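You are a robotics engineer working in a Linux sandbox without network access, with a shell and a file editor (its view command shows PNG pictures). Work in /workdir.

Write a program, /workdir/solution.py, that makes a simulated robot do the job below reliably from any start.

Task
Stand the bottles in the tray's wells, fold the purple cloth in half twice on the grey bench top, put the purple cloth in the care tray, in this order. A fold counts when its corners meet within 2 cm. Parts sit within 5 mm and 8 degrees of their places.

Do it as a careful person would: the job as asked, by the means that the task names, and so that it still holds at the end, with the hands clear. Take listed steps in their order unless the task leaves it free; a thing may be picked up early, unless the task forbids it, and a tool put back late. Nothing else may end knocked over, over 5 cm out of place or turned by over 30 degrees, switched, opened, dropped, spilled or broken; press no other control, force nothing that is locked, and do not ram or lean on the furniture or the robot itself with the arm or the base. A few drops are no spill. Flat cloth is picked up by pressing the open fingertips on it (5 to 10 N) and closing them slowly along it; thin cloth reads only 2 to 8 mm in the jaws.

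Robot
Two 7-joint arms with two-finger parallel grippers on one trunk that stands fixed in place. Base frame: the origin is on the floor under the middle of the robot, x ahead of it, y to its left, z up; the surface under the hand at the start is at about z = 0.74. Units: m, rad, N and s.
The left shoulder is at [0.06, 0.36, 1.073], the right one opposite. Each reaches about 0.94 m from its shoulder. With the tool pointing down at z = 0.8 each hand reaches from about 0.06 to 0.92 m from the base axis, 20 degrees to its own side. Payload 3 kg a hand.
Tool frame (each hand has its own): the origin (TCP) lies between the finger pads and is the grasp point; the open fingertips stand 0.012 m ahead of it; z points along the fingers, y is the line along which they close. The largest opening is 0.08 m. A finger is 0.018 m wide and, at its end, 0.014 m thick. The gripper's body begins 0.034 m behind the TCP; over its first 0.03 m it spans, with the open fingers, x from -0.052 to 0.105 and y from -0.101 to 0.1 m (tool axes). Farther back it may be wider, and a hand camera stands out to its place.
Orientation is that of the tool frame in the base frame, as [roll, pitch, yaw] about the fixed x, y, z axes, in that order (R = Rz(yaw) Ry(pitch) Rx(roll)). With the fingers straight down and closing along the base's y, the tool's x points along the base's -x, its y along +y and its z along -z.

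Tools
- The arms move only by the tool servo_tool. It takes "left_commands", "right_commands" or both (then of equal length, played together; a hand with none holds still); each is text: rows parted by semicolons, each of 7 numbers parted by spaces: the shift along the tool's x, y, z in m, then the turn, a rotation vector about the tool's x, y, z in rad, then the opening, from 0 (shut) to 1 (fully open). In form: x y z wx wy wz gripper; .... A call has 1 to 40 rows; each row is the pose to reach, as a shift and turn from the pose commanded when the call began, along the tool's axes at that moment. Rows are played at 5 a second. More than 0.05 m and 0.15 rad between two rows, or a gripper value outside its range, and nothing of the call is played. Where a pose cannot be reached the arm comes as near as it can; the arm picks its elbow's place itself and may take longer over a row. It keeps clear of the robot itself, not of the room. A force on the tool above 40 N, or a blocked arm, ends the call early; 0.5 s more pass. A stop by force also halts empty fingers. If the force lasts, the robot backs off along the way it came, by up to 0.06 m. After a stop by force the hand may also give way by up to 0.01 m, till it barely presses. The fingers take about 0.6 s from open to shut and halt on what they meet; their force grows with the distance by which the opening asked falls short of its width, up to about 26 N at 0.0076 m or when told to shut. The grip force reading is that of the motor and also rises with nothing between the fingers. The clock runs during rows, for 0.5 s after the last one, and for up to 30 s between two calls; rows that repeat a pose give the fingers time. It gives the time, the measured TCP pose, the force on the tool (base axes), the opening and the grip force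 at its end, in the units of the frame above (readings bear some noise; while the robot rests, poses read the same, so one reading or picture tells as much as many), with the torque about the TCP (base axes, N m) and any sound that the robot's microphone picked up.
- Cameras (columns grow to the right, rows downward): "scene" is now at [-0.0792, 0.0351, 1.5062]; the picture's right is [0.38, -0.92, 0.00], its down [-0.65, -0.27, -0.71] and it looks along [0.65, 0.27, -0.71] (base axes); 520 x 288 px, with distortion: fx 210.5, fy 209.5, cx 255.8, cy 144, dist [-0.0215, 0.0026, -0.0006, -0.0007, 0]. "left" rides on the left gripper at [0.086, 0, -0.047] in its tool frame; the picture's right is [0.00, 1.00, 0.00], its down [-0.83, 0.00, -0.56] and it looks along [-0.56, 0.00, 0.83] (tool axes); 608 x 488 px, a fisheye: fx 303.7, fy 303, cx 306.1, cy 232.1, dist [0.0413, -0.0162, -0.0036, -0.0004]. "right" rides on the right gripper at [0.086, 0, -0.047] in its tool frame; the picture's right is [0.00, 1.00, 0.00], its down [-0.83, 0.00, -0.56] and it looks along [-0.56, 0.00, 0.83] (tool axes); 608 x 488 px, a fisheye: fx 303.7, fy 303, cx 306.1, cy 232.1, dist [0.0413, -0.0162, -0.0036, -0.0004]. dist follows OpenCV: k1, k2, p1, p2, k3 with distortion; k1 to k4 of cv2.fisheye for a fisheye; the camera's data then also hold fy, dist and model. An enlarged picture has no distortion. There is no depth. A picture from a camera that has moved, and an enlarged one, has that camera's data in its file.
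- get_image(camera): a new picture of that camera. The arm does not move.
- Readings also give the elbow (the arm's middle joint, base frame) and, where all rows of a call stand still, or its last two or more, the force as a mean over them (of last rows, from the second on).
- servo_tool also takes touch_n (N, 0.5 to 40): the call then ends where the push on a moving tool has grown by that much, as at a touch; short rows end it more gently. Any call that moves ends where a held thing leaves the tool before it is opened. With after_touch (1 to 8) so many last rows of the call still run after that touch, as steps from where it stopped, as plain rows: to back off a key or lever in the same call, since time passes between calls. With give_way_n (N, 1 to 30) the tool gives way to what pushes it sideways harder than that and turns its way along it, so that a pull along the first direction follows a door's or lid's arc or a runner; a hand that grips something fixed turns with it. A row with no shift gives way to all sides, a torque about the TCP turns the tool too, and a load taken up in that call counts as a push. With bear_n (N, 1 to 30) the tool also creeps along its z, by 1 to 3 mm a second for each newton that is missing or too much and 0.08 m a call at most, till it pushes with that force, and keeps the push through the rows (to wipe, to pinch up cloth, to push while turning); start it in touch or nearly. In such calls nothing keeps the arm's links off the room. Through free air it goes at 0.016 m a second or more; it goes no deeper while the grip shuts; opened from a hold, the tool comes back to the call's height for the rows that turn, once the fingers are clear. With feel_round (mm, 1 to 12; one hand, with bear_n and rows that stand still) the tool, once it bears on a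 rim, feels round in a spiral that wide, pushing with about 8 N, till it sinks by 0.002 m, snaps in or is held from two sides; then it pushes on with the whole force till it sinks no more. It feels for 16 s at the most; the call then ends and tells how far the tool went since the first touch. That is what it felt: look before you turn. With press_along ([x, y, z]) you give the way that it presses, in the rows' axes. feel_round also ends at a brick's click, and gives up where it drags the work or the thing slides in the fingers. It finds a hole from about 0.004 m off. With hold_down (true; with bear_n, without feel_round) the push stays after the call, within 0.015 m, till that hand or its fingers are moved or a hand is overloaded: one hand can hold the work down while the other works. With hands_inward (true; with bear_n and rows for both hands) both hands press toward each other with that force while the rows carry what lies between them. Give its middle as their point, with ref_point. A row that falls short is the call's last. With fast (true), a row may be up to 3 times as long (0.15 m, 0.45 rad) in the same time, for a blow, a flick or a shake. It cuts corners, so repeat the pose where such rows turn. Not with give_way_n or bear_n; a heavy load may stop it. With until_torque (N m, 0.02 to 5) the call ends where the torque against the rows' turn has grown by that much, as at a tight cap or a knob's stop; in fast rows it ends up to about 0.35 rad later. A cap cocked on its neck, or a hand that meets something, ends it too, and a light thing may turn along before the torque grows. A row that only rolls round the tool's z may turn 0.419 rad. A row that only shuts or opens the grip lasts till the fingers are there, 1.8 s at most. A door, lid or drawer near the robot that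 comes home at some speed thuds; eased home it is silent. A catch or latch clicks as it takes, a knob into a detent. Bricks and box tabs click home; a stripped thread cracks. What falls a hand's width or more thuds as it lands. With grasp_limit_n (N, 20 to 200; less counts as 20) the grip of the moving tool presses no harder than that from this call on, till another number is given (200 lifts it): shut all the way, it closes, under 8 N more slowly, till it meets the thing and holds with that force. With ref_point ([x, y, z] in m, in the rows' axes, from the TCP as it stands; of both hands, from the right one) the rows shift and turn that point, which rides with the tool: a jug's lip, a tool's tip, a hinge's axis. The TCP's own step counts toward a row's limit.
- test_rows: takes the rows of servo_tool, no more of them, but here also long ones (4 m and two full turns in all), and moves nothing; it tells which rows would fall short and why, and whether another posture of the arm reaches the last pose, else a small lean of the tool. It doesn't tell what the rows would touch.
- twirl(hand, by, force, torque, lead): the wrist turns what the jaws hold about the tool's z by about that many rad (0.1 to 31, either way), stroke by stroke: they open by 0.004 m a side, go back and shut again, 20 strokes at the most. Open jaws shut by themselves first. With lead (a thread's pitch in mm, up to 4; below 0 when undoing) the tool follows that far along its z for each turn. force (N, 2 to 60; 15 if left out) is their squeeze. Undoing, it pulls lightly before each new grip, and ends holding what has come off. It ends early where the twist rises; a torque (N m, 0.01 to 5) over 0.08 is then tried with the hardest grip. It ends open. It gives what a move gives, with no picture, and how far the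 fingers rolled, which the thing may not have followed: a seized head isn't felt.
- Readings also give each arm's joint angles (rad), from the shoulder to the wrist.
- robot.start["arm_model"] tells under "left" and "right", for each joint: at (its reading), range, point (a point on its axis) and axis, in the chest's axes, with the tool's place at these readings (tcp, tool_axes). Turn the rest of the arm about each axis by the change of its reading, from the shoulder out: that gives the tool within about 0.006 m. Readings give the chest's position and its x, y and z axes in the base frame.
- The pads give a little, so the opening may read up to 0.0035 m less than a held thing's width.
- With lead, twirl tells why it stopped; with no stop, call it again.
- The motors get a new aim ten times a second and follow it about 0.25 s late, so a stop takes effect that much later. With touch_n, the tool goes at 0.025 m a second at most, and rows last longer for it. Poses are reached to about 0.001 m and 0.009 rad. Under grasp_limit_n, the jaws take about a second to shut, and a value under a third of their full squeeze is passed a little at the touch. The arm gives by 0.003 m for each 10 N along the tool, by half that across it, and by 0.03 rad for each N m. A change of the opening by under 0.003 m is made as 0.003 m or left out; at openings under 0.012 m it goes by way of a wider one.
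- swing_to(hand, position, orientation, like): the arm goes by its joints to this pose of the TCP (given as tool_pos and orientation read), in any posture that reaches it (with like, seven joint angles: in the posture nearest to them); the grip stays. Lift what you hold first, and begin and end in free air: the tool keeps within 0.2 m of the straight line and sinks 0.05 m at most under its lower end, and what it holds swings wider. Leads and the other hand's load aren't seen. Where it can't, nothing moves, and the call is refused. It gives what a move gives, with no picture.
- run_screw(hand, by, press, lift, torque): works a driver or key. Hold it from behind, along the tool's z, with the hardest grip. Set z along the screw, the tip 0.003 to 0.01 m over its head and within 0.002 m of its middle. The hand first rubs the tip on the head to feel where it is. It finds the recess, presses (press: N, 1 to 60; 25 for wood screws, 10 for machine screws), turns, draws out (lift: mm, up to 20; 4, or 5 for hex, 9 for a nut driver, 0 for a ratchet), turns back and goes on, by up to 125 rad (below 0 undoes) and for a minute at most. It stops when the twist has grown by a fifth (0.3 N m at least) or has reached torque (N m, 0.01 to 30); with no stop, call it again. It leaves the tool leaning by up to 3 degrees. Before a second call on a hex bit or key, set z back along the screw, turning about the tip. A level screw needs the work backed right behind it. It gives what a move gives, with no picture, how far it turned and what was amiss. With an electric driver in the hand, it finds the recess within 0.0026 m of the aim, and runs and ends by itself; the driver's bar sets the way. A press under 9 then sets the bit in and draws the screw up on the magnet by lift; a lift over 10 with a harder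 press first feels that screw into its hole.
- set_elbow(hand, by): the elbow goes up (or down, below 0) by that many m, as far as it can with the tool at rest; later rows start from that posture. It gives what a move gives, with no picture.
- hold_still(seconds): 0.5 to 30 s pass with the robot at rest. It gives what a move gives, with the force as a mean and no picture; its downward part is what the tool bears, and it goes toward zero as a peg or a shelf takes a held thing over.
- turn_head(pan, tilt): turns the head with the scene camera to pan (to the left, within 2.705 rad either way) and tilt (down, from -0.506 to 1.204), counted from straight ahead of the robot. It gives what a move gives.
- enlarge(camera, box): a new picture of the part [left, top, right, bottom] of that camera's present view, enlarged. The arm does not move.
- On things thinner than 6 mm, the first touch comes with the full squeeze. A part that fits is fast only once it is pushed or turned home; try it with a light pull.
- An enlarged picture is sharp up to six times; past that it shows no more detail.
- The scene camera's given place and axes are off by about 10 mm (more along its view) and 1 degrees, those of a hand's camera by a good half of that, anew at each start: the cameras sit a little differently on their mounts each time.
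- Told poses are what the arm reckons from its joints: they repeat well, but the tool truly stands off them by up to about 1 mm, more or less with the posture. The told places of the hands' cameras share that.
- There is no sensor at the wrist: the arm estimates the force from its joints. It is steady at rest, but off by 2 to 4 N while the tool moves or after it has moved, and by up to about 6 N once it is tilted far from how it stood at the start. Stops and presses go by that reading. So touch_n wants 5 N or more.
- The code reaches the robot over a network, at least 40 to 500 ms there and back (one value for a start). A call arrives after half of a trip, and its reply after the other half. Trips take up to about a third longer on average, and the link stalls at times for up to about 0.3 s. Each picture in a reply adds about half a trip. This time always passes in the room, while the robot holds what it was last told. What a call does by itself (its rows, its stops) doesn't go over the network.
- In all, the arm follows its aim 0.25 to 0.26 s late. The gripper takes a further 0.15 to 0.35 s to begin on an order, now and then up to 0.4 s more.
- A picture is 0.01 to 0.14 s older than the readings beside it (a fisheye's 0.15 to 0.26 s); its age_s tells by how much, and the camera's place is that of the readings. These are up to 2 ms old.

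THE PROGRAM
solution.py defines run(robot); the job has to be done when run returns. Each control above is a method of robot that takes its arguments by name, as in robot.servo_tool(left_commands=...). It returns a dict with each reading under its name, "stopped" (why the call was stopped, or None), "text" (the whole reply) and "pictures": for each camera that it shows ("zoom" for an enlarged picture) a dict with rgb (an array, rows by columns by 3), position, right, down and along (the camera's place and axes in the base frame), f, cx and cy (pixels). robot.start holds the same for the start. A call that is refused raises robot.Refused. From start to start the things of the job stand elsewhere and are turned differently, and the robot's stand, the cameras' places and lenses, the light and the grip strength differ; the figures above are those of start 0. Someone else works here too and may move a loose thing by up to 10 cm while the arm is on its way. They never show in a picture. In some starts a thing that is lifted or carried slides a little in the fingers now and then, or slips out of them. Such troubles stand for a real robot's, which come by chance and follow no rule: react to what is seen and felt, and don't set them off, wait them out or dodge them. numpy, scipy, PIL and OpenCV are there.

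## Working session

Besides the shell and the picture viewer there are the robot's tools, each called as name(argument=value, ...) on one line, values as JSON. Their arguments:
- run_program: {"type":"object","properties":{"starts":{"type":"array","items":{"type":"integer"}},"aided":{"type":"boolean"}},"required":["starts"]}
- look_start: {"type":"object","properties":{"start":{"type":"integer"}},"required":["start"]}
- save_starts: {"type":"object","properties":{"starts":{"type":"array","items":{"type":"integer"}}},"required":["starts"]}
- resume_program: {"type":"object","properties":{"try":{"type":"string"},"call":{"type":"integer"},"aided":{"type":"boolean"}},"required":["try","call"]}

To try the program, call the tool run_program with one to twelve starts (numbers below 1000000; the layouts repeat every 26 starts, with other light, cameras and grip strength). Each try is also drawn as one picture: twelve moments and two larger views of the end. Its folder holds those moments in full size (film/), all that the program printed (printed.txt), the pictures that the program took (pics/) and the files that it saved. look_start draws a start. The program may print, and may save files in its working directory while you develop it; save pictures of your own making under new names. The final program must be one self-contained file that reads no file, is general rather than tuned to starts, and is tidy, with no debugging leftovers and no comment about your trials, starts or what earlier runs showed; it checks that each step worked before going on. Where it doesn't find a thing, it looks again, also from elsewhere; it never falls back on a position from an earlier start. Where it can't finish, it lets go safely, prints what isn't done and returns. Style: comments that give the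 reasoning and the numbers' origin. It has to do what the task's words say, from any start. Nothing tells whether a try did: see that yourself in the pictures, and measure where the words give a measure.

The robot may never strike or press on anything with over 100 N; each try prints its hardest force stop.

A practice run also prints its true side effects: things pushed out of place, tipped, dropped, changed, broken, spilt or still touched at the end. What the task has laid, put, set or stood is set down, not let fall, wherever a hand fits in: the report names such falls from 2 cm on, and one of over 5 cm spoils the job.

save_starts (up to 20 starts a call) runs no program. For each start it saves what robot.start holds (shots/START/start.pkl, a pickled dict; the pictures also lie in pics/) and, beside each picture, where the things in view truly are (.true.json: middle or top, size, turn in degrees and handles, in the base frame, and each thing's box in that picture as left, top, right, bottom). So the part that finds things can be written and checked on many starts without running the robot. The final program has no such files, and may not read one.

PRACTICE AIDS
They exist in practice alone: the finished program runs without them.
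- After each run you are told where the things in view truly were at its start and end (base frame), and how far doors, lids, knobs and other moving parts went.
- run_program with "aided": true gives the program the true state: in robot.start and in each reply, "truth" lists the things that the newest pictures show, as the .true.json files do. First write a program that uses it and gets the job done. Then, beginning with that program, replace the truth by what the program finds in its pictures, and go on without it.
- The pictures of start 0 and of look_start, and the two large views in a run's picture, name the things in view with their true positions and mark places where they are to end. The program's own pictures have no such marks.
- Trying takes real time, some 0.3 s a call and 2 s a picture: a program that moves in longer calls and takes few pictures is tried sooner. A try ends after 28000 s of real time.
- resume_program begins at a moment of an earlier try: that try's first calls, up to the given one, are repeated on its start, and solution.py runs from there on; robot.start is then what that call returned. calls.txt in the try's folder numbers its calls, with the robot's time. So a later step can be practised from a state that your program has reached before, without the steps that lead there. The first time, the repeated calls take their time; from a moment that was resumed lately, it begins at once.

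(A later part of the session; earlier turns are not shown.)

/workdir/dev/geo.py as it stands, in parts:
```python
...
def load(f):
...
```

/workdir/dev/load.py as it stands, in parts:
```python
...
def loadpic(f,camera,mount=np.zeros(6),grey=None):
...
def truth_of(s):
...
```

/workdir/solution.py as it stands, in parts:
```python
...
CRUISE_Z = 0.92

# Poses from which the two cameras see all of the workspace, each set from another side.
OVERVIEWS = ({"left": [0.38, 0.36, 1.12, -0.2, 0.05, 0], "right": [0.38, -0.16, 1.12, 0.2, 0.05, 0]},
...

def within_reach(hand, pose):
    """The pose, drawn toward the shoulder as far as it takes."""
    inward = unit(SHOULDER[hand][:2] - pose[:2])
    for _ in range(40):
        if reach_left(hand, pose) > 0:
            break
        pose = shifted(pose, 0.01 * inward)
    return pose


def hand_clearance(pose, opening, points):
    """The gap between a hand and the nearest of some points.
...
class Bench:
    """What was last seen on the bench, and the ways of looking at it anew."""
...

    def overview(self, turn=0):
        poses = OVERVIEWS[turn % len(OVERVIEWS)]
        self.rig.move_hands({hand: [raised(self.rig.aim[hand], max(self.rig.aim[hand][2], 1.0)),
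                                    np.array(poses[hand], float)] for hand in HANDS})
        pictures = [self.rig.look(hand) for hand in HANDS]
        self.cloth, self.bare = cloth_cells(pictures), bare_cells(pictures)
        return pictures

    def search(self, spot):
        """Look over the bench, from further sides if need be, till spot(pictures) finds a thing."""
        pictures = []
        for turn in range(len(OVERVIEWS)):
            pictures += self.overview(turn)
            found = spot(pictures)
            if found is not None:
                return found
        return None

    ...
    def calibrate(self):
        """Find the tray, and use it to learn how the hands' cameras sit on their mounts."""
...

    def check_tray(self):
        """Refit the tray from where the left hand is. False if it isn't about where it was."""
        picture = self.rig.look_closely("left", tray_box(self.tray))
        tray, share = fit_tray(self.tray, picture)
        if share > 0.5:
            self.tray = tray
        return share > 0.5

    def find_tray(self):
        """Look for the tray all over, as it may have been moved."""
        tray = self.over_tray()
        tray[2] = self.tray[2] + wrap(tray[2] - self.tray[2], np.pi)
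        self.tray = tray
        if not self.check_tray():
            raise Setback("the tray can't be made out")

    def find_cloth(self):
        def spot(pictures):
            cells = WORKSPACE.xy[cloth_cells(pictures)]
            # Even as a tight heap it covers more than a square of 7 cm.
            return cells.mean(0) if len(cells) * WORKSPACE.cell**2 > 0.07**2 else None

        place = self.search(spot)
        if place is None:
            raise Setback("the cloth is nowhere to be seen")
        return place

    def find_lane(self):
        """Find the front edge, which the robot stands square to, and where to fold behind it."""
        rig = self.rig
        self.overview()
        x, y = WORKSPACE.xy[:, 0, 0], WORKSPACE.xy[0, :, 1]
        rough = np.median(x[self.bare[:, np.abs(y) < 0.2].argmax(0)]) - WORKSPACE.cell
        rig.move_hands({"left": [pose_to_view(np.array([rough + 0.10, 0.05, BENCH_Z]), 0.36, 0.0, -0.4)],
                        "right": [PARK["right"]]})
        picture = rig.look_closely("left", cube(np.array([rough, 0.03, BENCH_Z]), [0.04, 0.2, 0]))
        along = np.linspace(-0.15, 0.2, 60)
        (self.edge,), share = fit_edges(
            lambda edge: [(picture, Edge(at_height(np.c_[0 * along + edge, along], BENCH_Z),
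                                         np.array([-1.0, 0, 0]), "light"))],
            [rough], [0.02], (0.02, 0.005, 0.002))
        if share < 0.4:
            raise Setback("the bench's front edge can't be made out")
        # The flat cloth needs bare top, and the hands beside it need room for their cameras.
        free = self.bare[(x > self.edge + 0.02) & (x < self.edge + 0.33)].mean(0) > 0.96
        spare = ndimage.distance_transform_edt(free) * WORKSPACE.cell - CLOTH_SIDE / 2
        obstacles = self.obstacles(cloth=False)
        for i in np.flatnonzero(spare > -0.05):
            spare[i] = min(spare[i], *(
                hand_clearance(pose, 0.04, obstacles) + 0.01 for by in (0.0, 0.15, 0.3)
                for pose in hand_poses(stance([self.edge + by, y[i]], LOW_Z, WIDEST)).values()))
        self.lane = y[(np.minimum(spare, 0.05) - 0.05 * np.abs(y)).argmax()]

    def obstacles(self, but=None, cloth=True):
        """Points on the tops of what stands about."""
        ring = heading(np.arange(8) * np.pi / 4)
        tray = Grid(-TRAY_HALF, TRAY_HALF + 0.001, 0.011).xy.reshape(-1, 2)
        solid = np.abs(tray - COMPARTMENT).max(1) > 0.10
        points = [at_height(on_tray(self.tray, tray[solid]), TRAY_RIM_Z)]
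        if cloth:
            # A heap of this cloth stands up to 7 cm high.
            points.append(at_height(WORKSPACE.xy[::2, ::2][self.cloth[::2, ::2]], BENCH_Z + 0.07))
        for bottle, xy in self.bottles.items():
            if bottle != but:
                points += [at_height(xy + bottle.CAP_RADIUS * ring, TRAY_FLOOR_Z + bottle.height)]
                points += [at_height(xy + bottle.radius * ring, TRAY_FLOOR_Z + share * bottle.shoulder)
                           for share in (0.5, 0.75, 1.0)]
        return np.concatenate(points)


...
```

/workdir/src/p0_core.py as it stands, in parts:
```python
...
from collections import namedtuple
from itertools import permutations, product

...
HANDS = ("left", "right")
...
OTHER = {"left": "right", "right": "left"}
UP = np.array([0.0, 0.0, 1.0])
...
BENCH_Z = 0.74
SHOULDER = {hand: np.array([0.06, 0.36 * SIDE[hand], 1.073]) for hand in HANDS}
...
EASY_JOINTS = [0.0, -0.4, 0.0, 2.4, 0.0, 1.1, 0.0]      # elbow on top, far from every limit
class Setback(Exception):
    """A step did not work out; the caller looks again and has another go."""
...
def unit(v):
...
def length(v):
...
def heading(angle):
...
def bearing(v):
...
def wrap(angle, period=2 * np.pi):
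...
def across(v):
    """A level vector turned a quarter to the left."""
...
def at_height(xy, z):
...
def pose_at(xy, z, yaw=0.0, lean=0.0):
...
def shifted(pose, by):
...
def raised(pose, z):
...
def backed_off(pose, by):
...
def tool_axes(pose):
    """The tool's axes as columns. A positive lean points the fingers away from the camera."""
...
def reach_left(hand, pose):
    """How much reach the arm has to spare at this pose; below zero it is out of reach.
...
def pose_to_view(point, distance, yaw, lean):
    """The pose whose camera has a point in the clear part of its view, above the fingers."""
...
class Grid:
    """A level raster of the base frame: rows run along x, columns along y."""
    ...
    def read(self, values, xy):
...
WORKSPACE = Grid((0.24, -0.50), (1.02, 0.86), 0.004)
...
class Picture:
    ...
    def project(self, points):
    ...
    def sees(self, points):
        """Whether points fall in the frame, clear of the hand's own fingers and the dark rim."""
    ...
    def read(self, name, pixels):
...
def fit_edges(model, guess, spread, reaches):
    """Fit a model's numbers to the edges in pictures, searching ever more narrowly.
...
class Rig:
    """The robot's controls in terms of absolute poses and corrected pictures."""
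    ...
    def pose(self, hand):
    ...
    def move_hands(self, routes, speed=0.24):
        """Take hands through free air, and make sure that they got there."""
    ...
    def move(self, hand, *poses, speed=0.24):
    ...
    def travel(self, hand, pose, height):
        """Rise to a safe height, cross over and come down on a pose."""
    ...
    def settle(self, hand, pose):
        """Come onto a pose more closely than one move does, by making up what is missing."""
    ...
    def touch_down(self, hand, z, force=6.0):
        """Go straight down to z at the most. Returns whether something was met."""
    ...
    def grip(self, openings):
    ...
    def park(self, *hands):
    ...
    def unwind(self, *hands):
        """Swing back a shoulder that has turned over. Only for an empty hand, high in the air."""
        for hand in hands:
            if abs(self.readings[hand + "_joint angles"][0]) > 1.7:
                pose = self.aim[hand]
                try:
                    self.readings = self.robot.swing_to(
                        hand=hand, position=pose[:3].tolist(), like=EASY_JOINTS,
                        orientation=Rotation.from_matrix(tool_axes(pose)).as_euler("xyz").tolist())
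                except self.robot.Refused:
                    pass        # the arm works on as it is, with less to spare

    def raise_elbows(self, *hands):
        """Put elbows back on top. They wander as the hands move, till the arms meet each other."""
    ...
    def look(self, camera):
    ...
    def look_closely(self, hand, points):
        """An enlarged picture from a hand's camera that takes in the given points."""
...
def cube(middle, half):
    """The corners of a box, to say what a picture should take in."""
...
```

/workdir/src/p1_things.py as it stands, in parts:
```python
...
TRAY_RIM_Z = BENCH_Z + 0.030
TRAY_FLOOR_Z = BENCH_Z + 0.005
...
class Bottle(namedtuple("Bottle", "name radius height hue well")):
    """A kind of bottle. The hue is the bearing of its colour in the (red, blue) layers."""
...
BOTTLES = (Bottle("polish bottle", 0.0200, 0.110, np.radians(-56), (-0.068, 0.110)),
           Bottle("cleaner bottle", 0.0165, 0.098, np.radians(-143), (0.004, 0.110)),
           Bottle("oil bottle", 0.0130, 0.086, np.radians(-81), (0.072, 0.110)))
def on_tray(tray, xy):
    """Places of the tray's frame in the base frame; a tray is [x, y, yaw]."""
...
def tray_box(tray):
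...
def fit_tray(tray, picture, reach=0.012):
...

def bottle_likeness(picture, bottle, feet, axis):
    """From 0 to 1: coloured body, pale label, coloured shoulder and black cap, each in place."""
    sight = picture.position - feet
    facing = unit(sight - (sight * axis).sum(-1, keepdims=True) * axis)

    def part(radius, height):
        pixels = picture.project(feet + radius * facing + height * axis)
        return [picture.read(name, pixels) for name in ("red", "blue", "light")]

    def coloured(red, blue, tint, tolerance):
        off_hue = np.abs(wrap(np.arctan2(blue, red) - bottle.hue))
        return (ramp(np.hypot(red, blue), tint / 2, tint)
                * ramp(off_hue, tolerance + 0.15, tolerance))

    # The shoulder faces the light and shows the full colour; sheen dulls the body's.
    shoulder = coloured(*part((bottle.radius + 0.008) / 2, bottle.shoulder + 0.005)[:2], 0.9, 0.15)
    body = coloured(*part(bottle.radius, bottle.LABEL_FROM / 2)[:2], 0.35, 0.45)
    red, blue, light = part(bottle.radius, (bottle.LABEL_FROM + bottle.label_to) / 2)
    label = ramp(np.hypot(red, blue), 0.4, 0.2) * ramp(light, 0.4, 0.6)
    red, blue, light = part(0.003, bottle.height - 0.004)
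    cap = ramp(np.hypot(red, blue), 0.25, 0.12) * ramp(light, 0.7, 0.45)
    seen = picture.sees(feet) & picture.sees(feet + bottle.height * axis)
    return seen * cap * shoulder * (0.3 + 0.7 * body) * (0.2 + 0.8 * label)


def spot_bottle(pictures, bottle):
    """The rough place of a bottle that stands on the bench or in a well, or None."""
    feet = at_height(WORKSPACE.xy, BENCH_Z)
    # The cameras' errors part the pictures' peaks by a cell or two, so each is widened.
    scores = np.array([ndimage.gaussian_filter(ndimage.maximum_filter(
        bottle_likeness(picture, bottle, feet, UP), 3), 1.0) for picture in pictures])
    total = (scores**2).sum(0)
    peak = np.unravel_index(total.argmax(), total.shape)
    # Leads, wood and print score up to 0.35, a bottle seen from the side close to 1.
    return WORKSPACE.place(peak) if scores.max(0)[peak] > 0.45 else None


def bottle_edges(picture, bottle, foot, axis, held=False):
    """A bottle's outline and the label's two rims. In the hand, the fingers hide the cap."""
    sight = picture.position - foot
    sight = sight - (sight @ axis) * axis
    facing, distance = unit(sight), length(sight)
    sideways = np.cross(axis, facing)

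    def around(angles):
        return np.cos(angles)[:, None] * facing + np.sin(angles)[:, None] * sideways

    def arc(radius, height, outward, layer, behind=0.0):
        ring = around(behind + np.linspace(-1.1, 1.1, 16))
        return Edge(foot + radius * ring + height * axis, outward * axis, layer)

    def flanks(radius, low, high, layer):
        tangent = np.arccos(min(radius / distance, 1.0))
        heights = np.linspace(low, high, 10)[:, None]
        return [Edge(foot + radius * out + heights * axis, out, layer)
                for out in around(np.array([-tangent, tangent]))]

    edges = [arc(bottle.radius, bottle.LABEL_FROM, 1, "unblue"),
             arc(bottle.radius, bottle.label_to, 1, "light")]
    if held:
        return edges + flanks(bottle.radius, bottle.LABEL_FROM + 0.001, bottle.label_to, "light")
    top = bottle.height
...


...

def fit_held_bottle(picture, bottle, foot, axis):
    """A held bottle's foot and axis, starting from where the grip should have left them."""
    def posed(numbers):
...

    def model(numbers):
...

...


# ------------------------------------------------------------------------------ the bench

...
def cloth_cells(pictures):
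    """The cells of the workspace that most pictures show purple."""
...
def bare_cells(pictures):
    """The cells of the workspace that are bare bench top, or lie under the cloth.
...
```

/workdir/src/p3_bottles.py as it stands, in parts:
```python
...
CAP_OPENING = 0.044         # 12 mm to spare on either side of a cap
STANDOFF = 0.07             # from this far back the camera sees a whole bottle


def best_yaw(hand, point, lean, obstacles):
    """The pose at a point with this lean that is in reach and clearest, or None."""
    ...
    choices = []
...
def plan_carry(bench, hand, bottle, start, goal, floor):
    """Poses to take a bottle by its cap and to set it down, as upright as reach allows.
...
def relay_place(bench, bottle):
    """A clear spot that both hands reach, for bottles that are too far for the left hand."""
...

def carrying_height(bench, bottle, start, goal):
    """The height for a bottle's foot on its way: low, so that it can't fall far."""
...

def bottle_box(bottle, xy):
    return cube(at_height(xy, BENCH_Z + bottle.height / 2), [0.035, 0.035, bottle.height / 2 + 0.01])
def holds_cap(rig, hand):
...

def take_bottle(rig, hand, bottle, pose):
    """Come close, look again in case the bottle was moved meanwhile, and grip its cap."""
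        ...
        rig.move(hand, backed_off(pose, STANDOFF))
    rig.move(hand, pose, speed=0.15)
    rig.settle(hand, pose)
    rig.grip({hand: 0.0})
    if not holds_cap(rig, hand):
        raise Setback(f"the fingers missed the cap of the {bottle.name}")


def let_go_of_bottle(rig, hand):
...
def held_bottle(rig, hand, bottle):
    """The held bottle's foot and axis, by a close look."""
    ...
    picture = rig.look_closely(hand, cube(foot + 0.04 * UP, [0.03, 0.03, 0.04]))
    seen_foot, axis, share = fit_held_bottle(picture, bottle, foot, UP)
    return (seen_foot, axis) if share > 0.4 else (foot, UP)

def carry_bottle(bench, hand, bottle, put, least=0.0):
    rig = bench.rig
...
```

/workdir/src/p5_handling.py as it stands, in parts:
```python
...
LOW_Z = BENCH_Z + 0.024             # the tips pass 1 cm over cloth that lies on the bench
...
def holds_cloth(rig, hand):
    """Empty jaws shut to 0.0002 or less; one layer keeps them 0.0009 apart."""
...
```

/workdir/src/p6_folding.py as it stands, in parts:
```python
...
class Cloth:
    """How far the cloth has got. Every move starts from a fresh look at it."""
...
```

View /workdir/tmp/m.png

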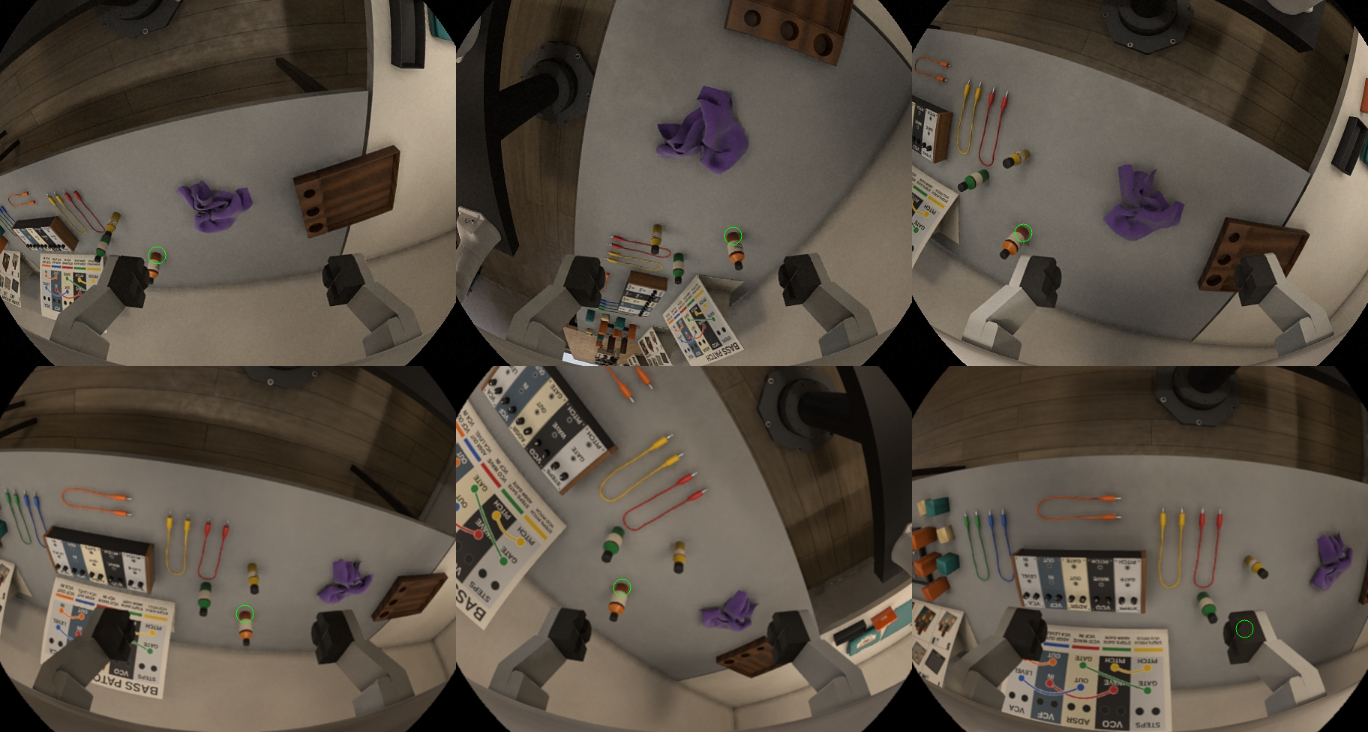

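```bash
cd /workdir && python3 - <<'E'
import glob,cv2,numpy as np
rows=[]
for s in (0,3,21):
    fs=[f for f in sorted(glob.glob(f'runs/008_start{s}/pics/*.png')) if 'zoom' not in f][-8:-2]
    print(s,[f.split('/')[-1] for f in fs])
    rows.append(np.hstack([cv2.resize(cv2.imread(f)[:380],(486,304)) for f in (fs[0],fs[2],fs[4])]))
cv2.imwrite('tmp/m.png',np.clip(np.vstack(rows)*1.3,0,255))
E
```

```text
0 ['131_left.png', '132_right.png', '134_left.png', '135_right.png', '138_left.png', '139_right.png']
3 ['129_left.png', '130_right.png', '133_left.png', '134_right.png', '136_left.png', '137_right.png']
21 ['194_left.png', '195_right.png', '197_left.png', '198_right.png', '201_left.png', '202_right.png'][ WARN:0@0.249] global loadsave.cpp:1063 imwrite_ Unsupported depth image for selected encoder is fallbacked to CV_8U.
```

View /workdir/tmp/m.png

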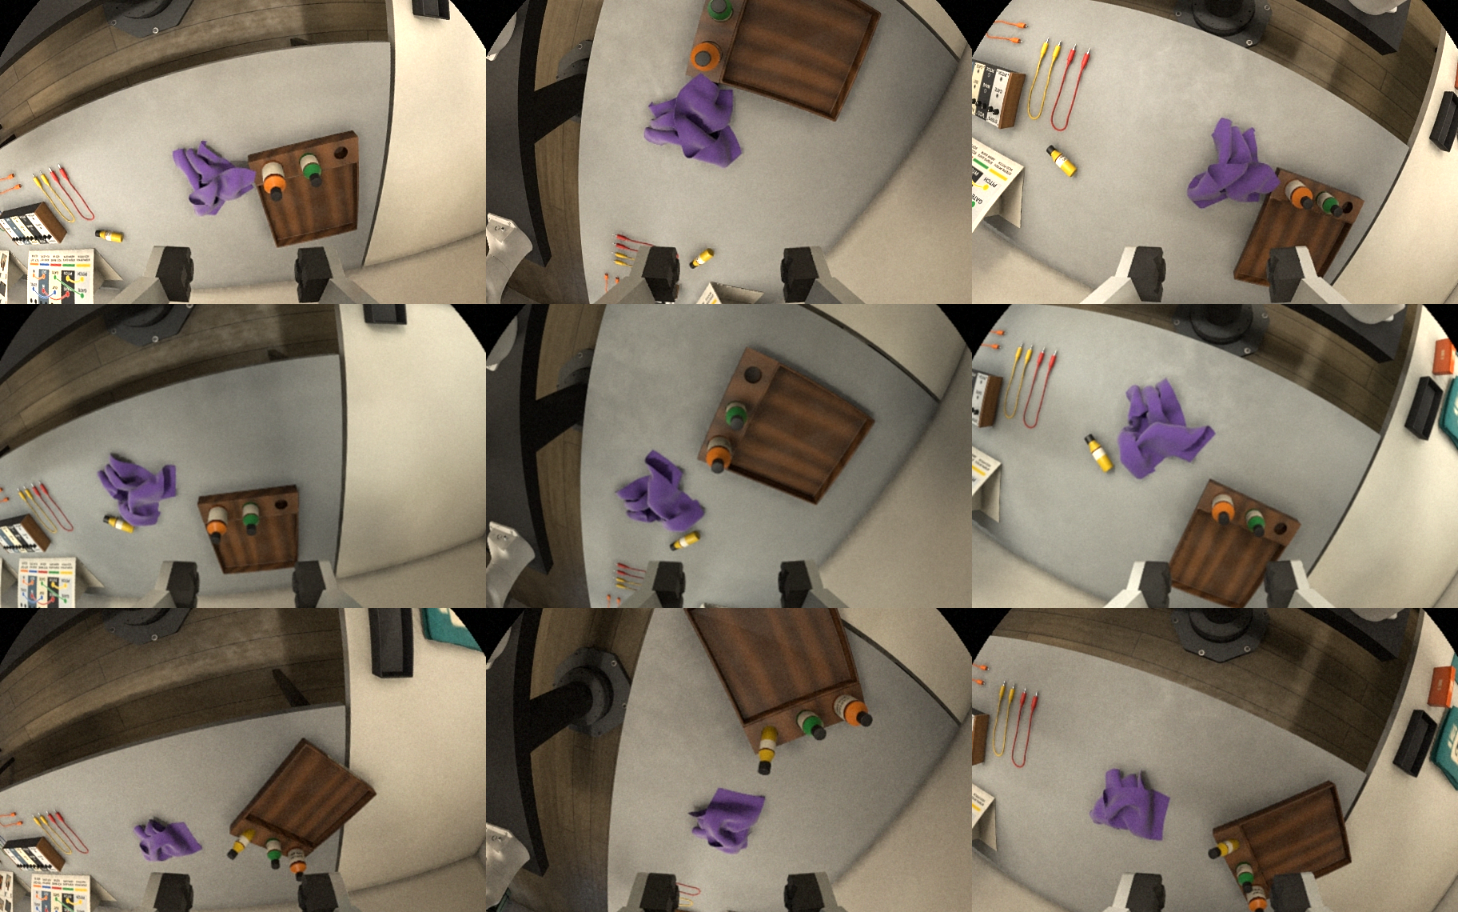

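```bash
cd /workdir && python3 - <<'E'
exec(open('/workdir/dev/load.py').read())
print([truth_of(s)['purple cloth'].get('top_z') for s in range(26)])
E
python3 - <<'E'
p='/workdir/src/p1_things.py'; s=open(p).read()
a=s.index('def spot_bottle('); b=s.index('def bottle_edges(')
s=s[:a]+'''def spot_bottle(pictures, bottle, fallen_too=True):
    """The rough foot and axis of a bottle that stands or lies anywhere, or None."""
    middles = at_height(WORKSPACE.xy, BENCH_Z + bottle.radius)
    poses = [(np.ones(middles.shape[:2], bool), -bottle.radius * UP, UP)]
    if fallen_too:
        # Each direction is tried only about cells with a strong colour, to save time.
        near = ndimage.binary_dilation(np.any([
            picture.sees(middles) & (picture.read("warm", picture.project(middles)) > 0.3)
            & (picture.read("tint", picture.project(middles)) > 0.7) for picture in pictures], 0),
            iterations=3)
        poses += [(near, -bottle.shoulder * axis, axis)
                  for axis in at_height(heading(np.arange(0, 2 * np.pi, 0.16)), 0)]
    best = (0.0, None)
    for cells, to_foot, axis in poses:
        scores = np.zeros((len(pictures), *cells.shape), np.float32)
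        scores[:, cells] = [bottle_likeness(picture, bottle, middles[cells] + to_foot, axis)
                            for picture in pictures]
        # The cameras' errors part the pictures' peaks by a cell or two, so each is widened.
        scores = ndimage.gaussian_filter(ndimage.maximum_filter(scores, (1, 3, 3)), (0, 1, 1))
        total = (scores**2).sum(0)
        peak = np.unravel_index(total.argmax(), total.shape)
        # Leads, wood and print score up to 0.35, a bottle seen from the side close to 1.
        if scores.max(0)[peak] > 0.45 and total[peak] > best[0]:
            best = (total[peak], (middles[peak] + to_foot, axis))
    return best[1]


'''+s[b:]
a=s.index('def fit_held_bottle('); b=s.index('# ------------------------------------------------------------------------------ the bench')
s=s[:a]+'''def fit_tilted_bottle(pictures, bottle, foot, axis, held=False):
    """A bottle's foot and axis in any pose. In the hand, the grip has fixed most of that."""
    pivot, shift, tilt, reaches = ((bottle.grip_height, 0.002, 0.02, (0.006, 0.003, 0.0012)) if held else
                                   (bottle.height / 2, 0.01, 0.2, (0.012, 0.006, 0.003, 0.0015)))
    sideways = np.linalg.svd(axis[None])[2][1:]

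    def posed(numbers):
        tilted = unit(axis + numbers[3:] @ sideways)
        return foot + numbers[:3] + pivot * (axis - tilted), tilted

    def model(numbers):
        return [(picture, edge) for picture in pictures
                for edge in bottle_edges(picture, bottle, *posed(numbers), held)]

    numbers, share = fit_edges(model, np.zeros(5), [shift] * 3 + [tilt] * 2, reaches)
    return *posed(numbers), share


'''+s[b:]
open(p,'w').write(s)
E
cat > dev/t5.py <<'E'
exec(open('/workdir/dev/load.py').read())
import re
for s in (0,3,21,17,1,11):
    d=f'/workdir/runs/008_start{s}/'
    m=re.search(r"state (\{.*\})",open(d+'printed.txt').read()); M={k:np.array(v) for k,v in eval(m.group(1)).items()}
    fs=[f for f in sorted(glob.glob(d+'pics/*.png')) if 'zoom' not in f and 'scene' not in f]
    G={h:loadpic([f for f in fs[2:] if h in f][0],h).grey for h in HANDS}
    use=fs[-8:-2] if s in (0,3,21) else fs[5:7]
    ps=[loadpic(f,h,M[h],G[h]) for f in use for h in HANDS if h in f]
    for b in BOTTLES:
        t=time.time(); r=spot_bottle(ps,b); t=time.time()-t
        print(s,b.name[:3],r,'%.1fs'%t, fit_tilted_bottle(ps,b,*r) if r is not None and b.name[0]=='o' else '')
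E
python3 dev/t5.py | sed 's/array//g'
```

```text
[0.8, 0.789, 0.785, 0.786, 0.785, 0.786, 0.79, 0.789, 0.791, 0.787, 0.793, 0.807, 0.785, 0.788, 0.793, 0.785, 0.793, 0.793, 0.8, 0.804, 0.789, 0.796, 0.796, 0.81, 0.792, 0.794]
0 pol (([0.572, 0.38 , 0.74 ]), ([0., 0., 1.])) 1.8s 
0 cle None 1.7s 
0 oil (([ 0.7246, -0.0701,  0.753 ]), ([-0.3824, -0.924 ,  0.    ])) 1.7s (([ 0.7242, -0.0706,  0.7527]), ([-0.3407, -0.94  , -0.0193]), np.float64(0.5909090909090909))
3 pol (([0.636, 0.248, 0.74 ]), ([0., 0., 1.])) 1.6s 
3 cle None 1.5s 
3 oil (([0.6673, 0.0009, 0.753 ]), ([-0.6536, -0.7568,  0.    ])) 1.5s (([0.6635, 0.0037, 0.7504]), ([-0.581 , -0.8139, -0.0003]), np.float64(0.5423076923076923))
21 pol (([0.808, 0.408, 0.74 ]), ([0., 0., 1.])) 1.9s 
21 cle None 1.5s 
21 oil (([0.7193, 0.3218, 0.753 ]), ([ 0.0875, -0.9962,  0.    ])) 1.4s (([0.6938, 0.3311, 0.7794]), ([ 0.4505, -0.8432, -0.2935]), np.float64(0.12954545454545455))
17 pol None 0.5s 
17 cle None 0.4s 
17 oil (([ 0.68 , -0.036,  0.74 ]), ([0., 0., 1.])) 0.4s (([ 0.6785, -0.0381,  0.7388]), ([0.0025, 0.0051, 1.    ]), np.float64(0.45774647887323944))
1 pol (([ 0.608, -0.14 ,  0.74 ]), ([0., 0., 1.])) 0.5s 
1 cle None 0.4s 
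1 oil (([0.544, 0.224, 0.74 ]), ([0., 0., 1.])) 0.4s (([0.546 , 0.2251, 0.7376]), ([-0.0101,  0.0009,  0.9999]), np.float64(0.5340909090909091))
11 pol None 0.5s 
11 cle (([ 0.404, -0.096,  0.74 ]), ([0., 0., 1.])) 0.5s 
11 oil (([ 0.696, -0.316,  0.74 ]), ([0., 0., 1.])) 0.5s (([ 0.698 , -0.3184,  0.738 ]), ([-0.0212,  0.034 ,  0.9992]), np.float64(0.4785714285714286))
```

```bash
cd /workdir && python3 - <<'E'
p='/workdir/src/p1_things.py'; s=open(p).read()
s=s.replace('''def bottle_likeness(picture, bottle, feet, axis):
    """From 0 to 1: coloured body, pale label, coloured shoulder and black cap, each in place."""''','''def bottle_likeness(picture, bottle, feet, axis, sunk=False):
    """From 0 to 1: coloured body, pale label, coloured shoulder and black cap, each in place."""''')
s=s.replace('''    seen = picture.sees(feet) & picture.sees(feet + bottle.height * axis)
    return seen * cap * shoulder * (0.3 + 0.7 * body) * (0.2 + 0.8 * label)
''','''    seen = picture.sees(feet) & picture.sees(feet + bottle.height * axis)
    # In a well the body is hidden, and a neighbour may hide the label.
    return seen * cap * shoulder * (1.0 if sunk else (0.3 + 0.7 * body) * (0.2 + 0.8 * label))


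def stands_in_well(pictures, tray, bottle):
    feet = at_height(on_tray(tray, bottle.well) + Grid([-0.002] * 2, [0.003] * 2, 0.002).xy, TRAY_FLOOR_Z)
    return max(bottle_likeness(picture, bottle, feet, UP, sunk=True).max() for picture in pictures) > 0.6
''')
s=s.replace('''def spot_bottle(pictures, bottle, fallen_too=True):''','''def spot_bottle(pictures, bottle):''')
a=s.index('    poses = [(np.ones(middles'); b=s.index('    best = (0.0, None)\n    for cells')
s=s[:a]+'''    # To save time, a lying bottle is sought only about cells of a strong, warm or green colour.
    near = ndimage.binary_dilation(np.any([
        picture.sees(middles) & (picture.read("blue", picture.project(middles)) < -0.35)
        & (picture.read("tint", picture.project(middles)) > 0.7) for picture in pictures], 0),
        iterations=3)
    poses = [(np.ones_like(near), -bottle.radius * UP, UP)]
    poses += [(near, -bottle.shoulder * axis, axis)
              for axis in at_height(heading(np.arange(0, 2 * np.pi, 0.16)), 0)]
'''+s[b:]
open(p,'w').write(s)

p='/workdir/src/p2_bench.py'; s=open(p).read()
a=s.index('# Poses from which the two cameras'); b=s.index('def within_reach')
s=s[:a]+'''# Places and yaws from which the two cameras see all of the workspace, each set from another
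# side. From each they look twice, with these leans: near, and far.
OVERVIEWS = ({"left": ([0.38, 0.36], -0.2), "right": ([0.38, -0.16], 0.2)},
             {"left": ([0.60, 0.34], -1.2), "right": ([0.55, -0.22], 1.0)},
             {"left": ([0.55, 0.20], 0.4), "right": ([0.55, -0.30], 0.0)})
OVERVIEW_LEANS = (0.42, 0.0)


'''+s[b:]
a=s.index('    def overview('); b=s.index('    def search(')
s=s[:a]+'''    def overview(self, turn=0):
        rig, pictures = self.rig, []
        for lean in OVERVIEW_LEANS:
            rig.move_hands({hand: [raised(rig.aim[hand], max(rig.aim[hand][2], 1.0)),
                                   pose_at(xy, 1.13, yaw, lean)]
                            for hand, (xy, yaw) in OVERVIEWS[turn].items()})
            pictures += [rig.look(hand) for hand in HANDS]
        rig.unwind(*HANDS)
        self.cloth, self.bare = cloth_cells(pictures), bare_cells(pictures)
        return pictures

'''+s[b:]
a=s.index('    def check_tray('); b=s.index('    def find_tray(')
s=s[:a]+'''    def check_tray(self):
        """Refit the tray from where the left hand is. False if it isn't about where it was."""
        picture = self.rig.look_closely("left", tray_box(self.tray))
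        tray, share = fit_tray(self.tray, picture)
        # Bottles and cloth hide parts of it, so less of a fit will do where it hasn't moved.
        fits = share > (0.3 if length(tray[:2] - self.tray[:2]) < 0.003 else 0.5)
        if fits:
            self.tray = tray
        return fits

'''+s[b:]
s=s.replace('''    def find_cloth(self):''','''    def find_bottles(self):
        """The foot and axis of each bottle that does not stand in its well."""
        def spot(pictures):
            places = {bottle: spot_bottle(pictures, bottle) for bottle in BOTTLES
                      if not stands_in_well(pictures, self.tray, bottle)}
            return places if all(places.values()) else None

        places = self.search(spot)
        if places is None:
            self.find_tray()
            raise Setback("a bottle is nowhere to be seen")
        self.bottles = {bottle: on_tray(self.tray, bottle.well) for bottle in BOTTLES}
        self.bottles.update({bottle: (foot + bottle.height / 2 * axis)[:2]
                             for bottle, (foot, axis) in places.items()})
        return places

    def find_cloth(self):''')
a=s.index('    def find_lane('); b=s.index('        rough = np.median')
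s=s[:a]+'''    def find_edge(self):
        """Find the bench's front edge, which the robot stands square to."""
        rig = self.rig
        self.overview()
        x, y = WORKSPACE.xy[:, 0, 0], WORKSPACE.xy[0, :, 1]
'''+s[b:]
s=s.replace('''        (self.edge,), share = fit_edges(''','''        (edge,), share = fit_edges(''')
s=s.replace('''            raise Setback("the bench's front edge can't be made out")
''','''            raise Setback("the bench's front edge can't be made out")
        self.edge = edge

    def choose_lane(self):
        """Choose where along the front edge to fold, as near to the robot's middle as may be."""
        x, y = WORKSPACE.xy[:, 0, 0], WORKSPACE.xy[0, :, 1]
''')
s=s.replace('''            # A heap of this cloth stands up to 7 cm high.
            points.append(at_height(WORKSPACE.xy[::2, ::2][self.cloth[::2, ::2]], BENCH_Z + 0.07))''','''            # A heap of this cloth stands 5 to 7 cm high at its peak.
            points.append(at_height(WORKSPACE.xy[::2, ::2][self.cloth[::2, ::2]], BENCH_Z + 0.06))''')
open(p,'w').write(s)

p='/workdir/src/p3_bottles.py'; s=open(p).read()
a=s.index('def carrying_height('); b=s.index('def bottle_box(')
s=s[:a]+'''def carrying_route(bench, hand, bottle, start, goal):
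    """Poses that carry a bottle round what is in its way, as low as may be.

    Should it slip out of the fingers, it then drops a finger's width and stays upright.
    """
    obstacles = bench.obstacles(but=bottle)
    way = (goal - start)[:2]
    u = np.linspace(0, 1, 200)[:, None]
    choices = []
    for share, bulge in product((0.15, 0.5, 0.85), np.arange(-0.9, 0.91, 0.1)):
        curve = start + u * (goal - start)
        curve[:, :2] += 2 * u * (1 - u) * ((share - 0.5) * way + bulge * across(way))
        # Evenly spaced at one row each: 0.11 m or 0.5 rad a second.
        rows = np.r_[0, np.cumsum(length(np.diff(curve, axis=0) * [45, 45, 0, 10, 0, 0]))]
        poses = curve[np.searchsorted(rows, np.linspace(0, rows[-1], int(rows[-1]) + 3)[:-1])]
        poses = np.vstack([poses, goal])
        near = length(poses[:, None, :2] - obstacles[:, :2]) < bottle.radius + 0.022
        tops = np.where(near, obstacles[:, 2], BENCH_Z).max(1)
        feet = (tops - 0.02 * np.abs(np.subtract.outer(*2 * [np.arange(len(tops))]))).max(1)
        poses[:, 2] = feet + FOOT_CLEARANCE + bottle.grip_height
        cost = ((feet - BENCH_Z + 0.01)**2 + 0.0003 * (1 - WORKSPACE.read(bench.bare, poses[:, :2]))).sum()
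        over_bench = poses[:, 0].min() > min(bench.edge + 0.05, start[0] - 0.003, goal[0] - 0.003)
        in_reach = min(reach_left(hand, pose) for pose in poses) > 0
        choices.append((cost + (not over_bench) + (not in_reach) * (1 + abs(bulge)), poses))
    poses = min(choices, key=lambda choice: choice[0])[1]
    for pose in poses:
        # The hand has to pass the other bottles, too.
        while hand_clearance(pose, 2 * Bottle.CAP_RADIUS, obstacles) < 0.006:
            pose[2] += 0.005
    poses[:, 2] = ndimage.maximum_filter1d(poses[:, 2], 2, origin=-1)
    return poses


'''+s[b:]
s=s.replace('''STANDOFF = 0.07 ''','''FOOT_CLEARANCE = 0.015      # a carried bottle just passes over leads and their plugs
STANDOFF = 0.07 ''')
s=s.replace('''    rig.move(hand, pose, speed=0.15)
    rig.settle(hand, pose)
    rig.grip({hand: 0.0})
    if not holds_cap(rig, hand):
        raise Setback(f"the fingers missed the cap of the {bottle.name}")
''','''    grip_cap(rig, hand, bottle, pose)
''')
s=s.replace('''def take_bottle(rig, hand, bottle, pose):''','''def grip_cap(rig, hand, bottle, pose):
    rig.move(hand, pose, speed=0.15)
    rig.grip({hand: 0.0})
    if not holds_cap(rig, hand):
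        let_go_of_bottle(rig, hand)
        raise Setback(f"the fingers missed the cap of the {bottle.name}")


def take_bottle(rig, hand, bottle, pose):''')
s=s.replace('fit_held_bottle(picture, bottle, foot, UP)','fit_tilted_bottle([picture], bottle, foot, UP, held=True)')
a=s.index('def carry_bottle(')
s=s[:a]+'''def carry_bottle(bench, hand, bottle, put):
    rig = bench.rig
    rig.move(hand, *carrying_route(bench, hand, bottle, rig.aim[hand], put))
    if not holds_cap(rig, hand):
        raise Setback(f"the {bottle.name} slipped out of the fingers")


def set_on_bench(bench, hand, bottle, put):
    carry_bottle(bench, hand, bottle, put)
    bench.rig.touch_down(hand, put[2] - 0.003)
    let_go_of_bottle(bench.rig, hand)


def set_in_well(bench, bottle, put):
    """Line the held bottle up with its well by sight, and lower it. Returns whether it went in."""
    rig = bench.rig
    carry_bottle(bench, "left", bottle, put)
    hover = rig.aim["left"]
    for _ in range(4):
        if not bench.check_tray():
            return False
        foot, _ = held_bottle(rig, "left", bottle)
        well = at_height(on_tray(bench.tray, bottle.well), TRAY_RIM_Z + 0.005)
        over = shifted(rig.pose("left"), well - foot)
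        rig.move("left", raised(over, hover[2]), over, speed=0.15)
        rig.settle("left", over)
        rig.touch_down("left", over[2] - 0.034)
        # The well is 25 mm deep; a bottle on its rim has come down by 5 only.
        if over[2] - rig.pose("left")[2] > 0.024:
            let_go_of_bottle(rig, "left")
            return True
        rig.move("left", raised(over, hover[2]), speed=0.15)
    return False


def plan_righting(bench, bottle, foot, axis):
    """A hand, and its poses to take a fallen bottle by the cap and stand it on a clear spot."""
    obstacles, place = bench.obstacles(but=bottle), relay_place(bench, bottle)
    cap = foot + bottle.grip_height * axis
    cap[2] = max(cap[2], BENCH_Z + 0.016)
    fallen = np.arccos(axis[2])
    choices = []
    # The camera is beyond the cap's end or over the foot; the hand leans toward the cap's end.
    for hand, beyond, lean, turns in product(HANDS, (1, -1), (0.25, 0.0, 0.55), (-1, 0, 1)):
        lean = min(lean, fallen)
        yaw = wrap(bearing(-beyond * axis)) + 2 * np.pi * turns
        take = pose_at(cap, cap[2], yaw, beyond * lean)
        if min(reach_left(hand, take), reach_left(hand, backed_off(take, 0.12))) < 0:
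            continue
        bench_top = at_height(Grid(cap[:2] - 0.2, cap[:2] + 0.2, 0.01).xy.reshape(-1, 2), BENCH_Z - 0.003)
        put = best_yaw(hand, at_height(place, BENCH_Z + bottle.grip_height), beyond * (lean - fallen),
                       np.vstack([obstacles, shifted_points(bench_top, place - cap[:2])]))
        if put is not None:
            gap = hand_clearance(take, CAP_OPENING, np.vstack([obstacles, bench_top]))
            choices.append((min(gap, 0.002) + 0.001 * (lean + beyond - abs(put[3] - yaw) / 3), hand, take, put))
    if not choices:
        raise Setback(f"no hand can get at the fallen {bottle.name}")
    return max(choices, key=lambda choice: choice[0])[1:]


def right_bottle(bench, bottle, foot, axis):
    """Stand a fallen bottle up again on the bench."""
    rig = bench.rig
    hand = "left" if foot[1] > 0 else "right"
    rig.park(OTHER[hand])
    middle, pictures = foot + bottle.height / 2 * axis, []
    for turn in (-0.6, 0.6):        # two sides of it give its height
        pose = pose_to_view(middle, 0.26, bearing(middle - SHOULDER[hand]) + turn, 0.1)
        rig.move(hand, within_reach(hand, raised(pose, max(pose[2], CRUISE_Z))))
        pictures.append(rig.look_closely(hand, cube(middle, 0.07)))
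    foot, axis, share = max((fit_tilted_bottle(pictures, bottle, *guess) for guess in
                             ((foot, axis), (middle - 0.02 * UP, UP))), key=lambda fit: fit[2])
    if share < 0.35:
        raise Setback(f"the fallen {bottle.name} can't be made out")
    hand, take, put = plan_righting(bench, bottle, foot, axis)
    rig.park(OTHER[hand])
    rig.opening[hand] = CAP_OPENING
    rig.travel(hand, backed_off(take, STANDOFF), CRUISE_Z)
    grip_cap(rig, hand, bottle, take)
    lifted = shifted(take, [0, 0, 0.07])
    upright = np.r_[take[:2], lifted[2] + bottle.grip_height * (1 - axis[2]), take[3], put[4:]]
    rig.move(hand, lifted, upright, raised(put, upright[2]), shifted(put, [0, 0, 0.012]), speed=0.15)
    rig.touch_down(hand, put[2] - 0.005)
    let_go_of_bottle(rig, hand)


def stand_bottles(bench):
    """Look, and take the next bottle a stage on. Returns True once all stand in their wells."""
    rig = bench.rig
    places = bench.find_bottles()
    if not places:
        return True
    bottle, (start, axis) = next(iter(places.items()))
    if axis[2] < 0.5:
        right_bottle(bench, bottle, start, axis)
        return False
    plan = plan_carry(bench, "left", bottle, start, on_tray(bench.tray, bottle.well), TRAY_FLOOR_Z)
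    if plan is not None and abs(plan[0][4]) < 0.3:
        rig.park("right")
        take_bottle(rig, "left", bottle, plan[0])
        taken = rig.aim["left"]
        if not set_in_well(bench, bottle, plan[1]):
            set_on_bench(bench, "left", bottle, taken)
            bench.find_tray()
            raise Setback(f"the {bottle.name} would not go into its well")
        return False
    relay = relay_place(bench, bottle)
    plans = {hand: plan_carry(bench, hand, bottle, start, relay, BENCH_Z) for hand in HANDS}
    able = [hand for hand in HANDS if plans[hand] is not None]
    if not able:
        raise Setback(f"no hand can get at the {bottle.name}")
    hand = min(able, key=lambda hand: abs(plans[hand][0][4]))
    rig.park(OTHER[hand])
    take_bottle(rig, hand, bottle, plans[hand][0])
    set_on_bench(bench, hand, bottle, plans[hand][1])
    return False
'''
s=s.replace('''        bench_top = at_height(Grid(cap[:2] - 0.2, cap[:2] + 0.2, 0.01).xy.reshape(-1, 2), BENCH_Z - 0.003)
''','')
s=s.replace('''                       np.vstack([obstacles, shifted_points(bench_top, place - cap[:2])]))''','''                       obstacles)''')
s=s.replace('''hand_clearance(take, CAP_OPENING, np.vstack([obstacles, bench_top]))''','''hand_clearance(take, CAP_OPENING, obstacles)''')
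s=s.replace('''    obstacles, place = bench.obstacles(but=bottle), relay_place(bench, bottle)
    cap =''','''    place = relay_place(bench, bottle)
    # A hand that leans so far may meet the bench top itself.
    obstacles = np.vstack([bench.obstacles(but=bottle),
                           at_height(WORKSPACE.xy[::4, ::4].reshape(-1, 2), BENCH_Z)])
    cap =''')
open(p,'w').write(s)
E
cat > src/p9_main.py <<'E'


# ------------------------------------------------------------------------------ the job

def let_go_safely(bench):
    """After a setback: set down what a hand still holds, and lift both hands clear."""
    rig = bench.rig
    shut = [hand for hand in HANDS if rig.opening[hand] == 0]
    for hand in shut:
        if holds_cap(rig, hand):
            rig.touch_down(hand, LOW_Z)
            let_go_of_bottle(rig, hand)
    if any(holds_cloth(rig, hand) and rig.opening[hand] == 0 for hand in shut):
        # It may hang in front of the bench, so it is drawn back on before it is let go.
        middle = np.mean([rig.aim[hand][:2] for hand in shut], axis=0)
        back = np.array([bench.edge + 0.26, bench.lane]) - middle
        rig.move_hands({hand: [raised(shifted(rig.aim[hand], 0.6 * back), max(rig.aim[hand][2], 0.82)),
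                               np.r_[rig.aim[hand][:2] + back, LOW_Z + 0.02, rig.aim[hand][3:5], 0]]
                        for hand in shut}, speed=0.16)
    rig.grip({hand: CAP_OPENING for hand in HANDS})
    rig.move_hands({hand: [raised(rig.aim[hand], max(rig.aim[hand][2], CRUISE_Z))] for hand in HANDS})


def persist(bench, move, goes):
    """Repeat a move till it reports its step done. Returns whether it did."""
    for _ in range(goes):
        try:
            if move():
                return True
        except (Setback, bench.rig.robot.Refused) as setback:
            print("Setback:", setback)
            with suppress(Setback, bench.rig.robot.Refused):
                let_go_safely(bench)
    return False


def run(robot):
    bench = Bench(Rig(robot))
    cloth = Cloth(bench)
    steps = [("finding the tray and the bench's edge", bench.survey, 3),
             ("standing the bottles in the wells", lambda: stand_bottles(bench), 24),
             ("folding the cloth twice and putting it in the tray", cloth.advance, 60)]
    while steps and persist(bench, *steps[0][1:]):
        steps.pop(0)
    with suppress(Setback, robot.Refused):
        bench.rig.park(*HANDS)
    print("Not done: " + "; ".join(name for name, _, _ in steps) if steps else "Done.")
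E
python3 - <<'E'
p='/workdir/src/p0_core.py'; s=open(p).read()
s=s.replace('from itertools import','from contextlib import suppress\nfrom itertools import')
s=s.replace('''                try:
                    self.readings = self.robot.swing_to(
                        hand=hand, position=pose[:3].tolist(), like=EASY_JOINTS,
                        orientation=Rotation.from_matrix(tool_axes(pose)).as_euler("xyz").tolist())
                except self.robot.Refused:
                    pass        # the arm works on as it is, with less to spare
''','''                # If that is refused the arm works on as it is, with less to spare.
                with suppress(self.robot.Refused):
                    self.readings = self.robot.swing_to(
                        hand=hand, position=pose[:3].tolist(), like=EASY_JOINTS,
                        orientation=Rotation.from_matrix(tool_axes(pose)).as_euler("xyz").tolist())
''')
open(p,'w').write(s)
p='/workdir/src/p2_bench.py'; s=open(p).read()
s=s.replace('''    def check_tray(self):''','''    def survey(self):
        self.calibrate()
        self.find_edge()
        return True

    def check_tray(self):''')
open(p,'w').write(s)
E
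```

```text
(no output)
```

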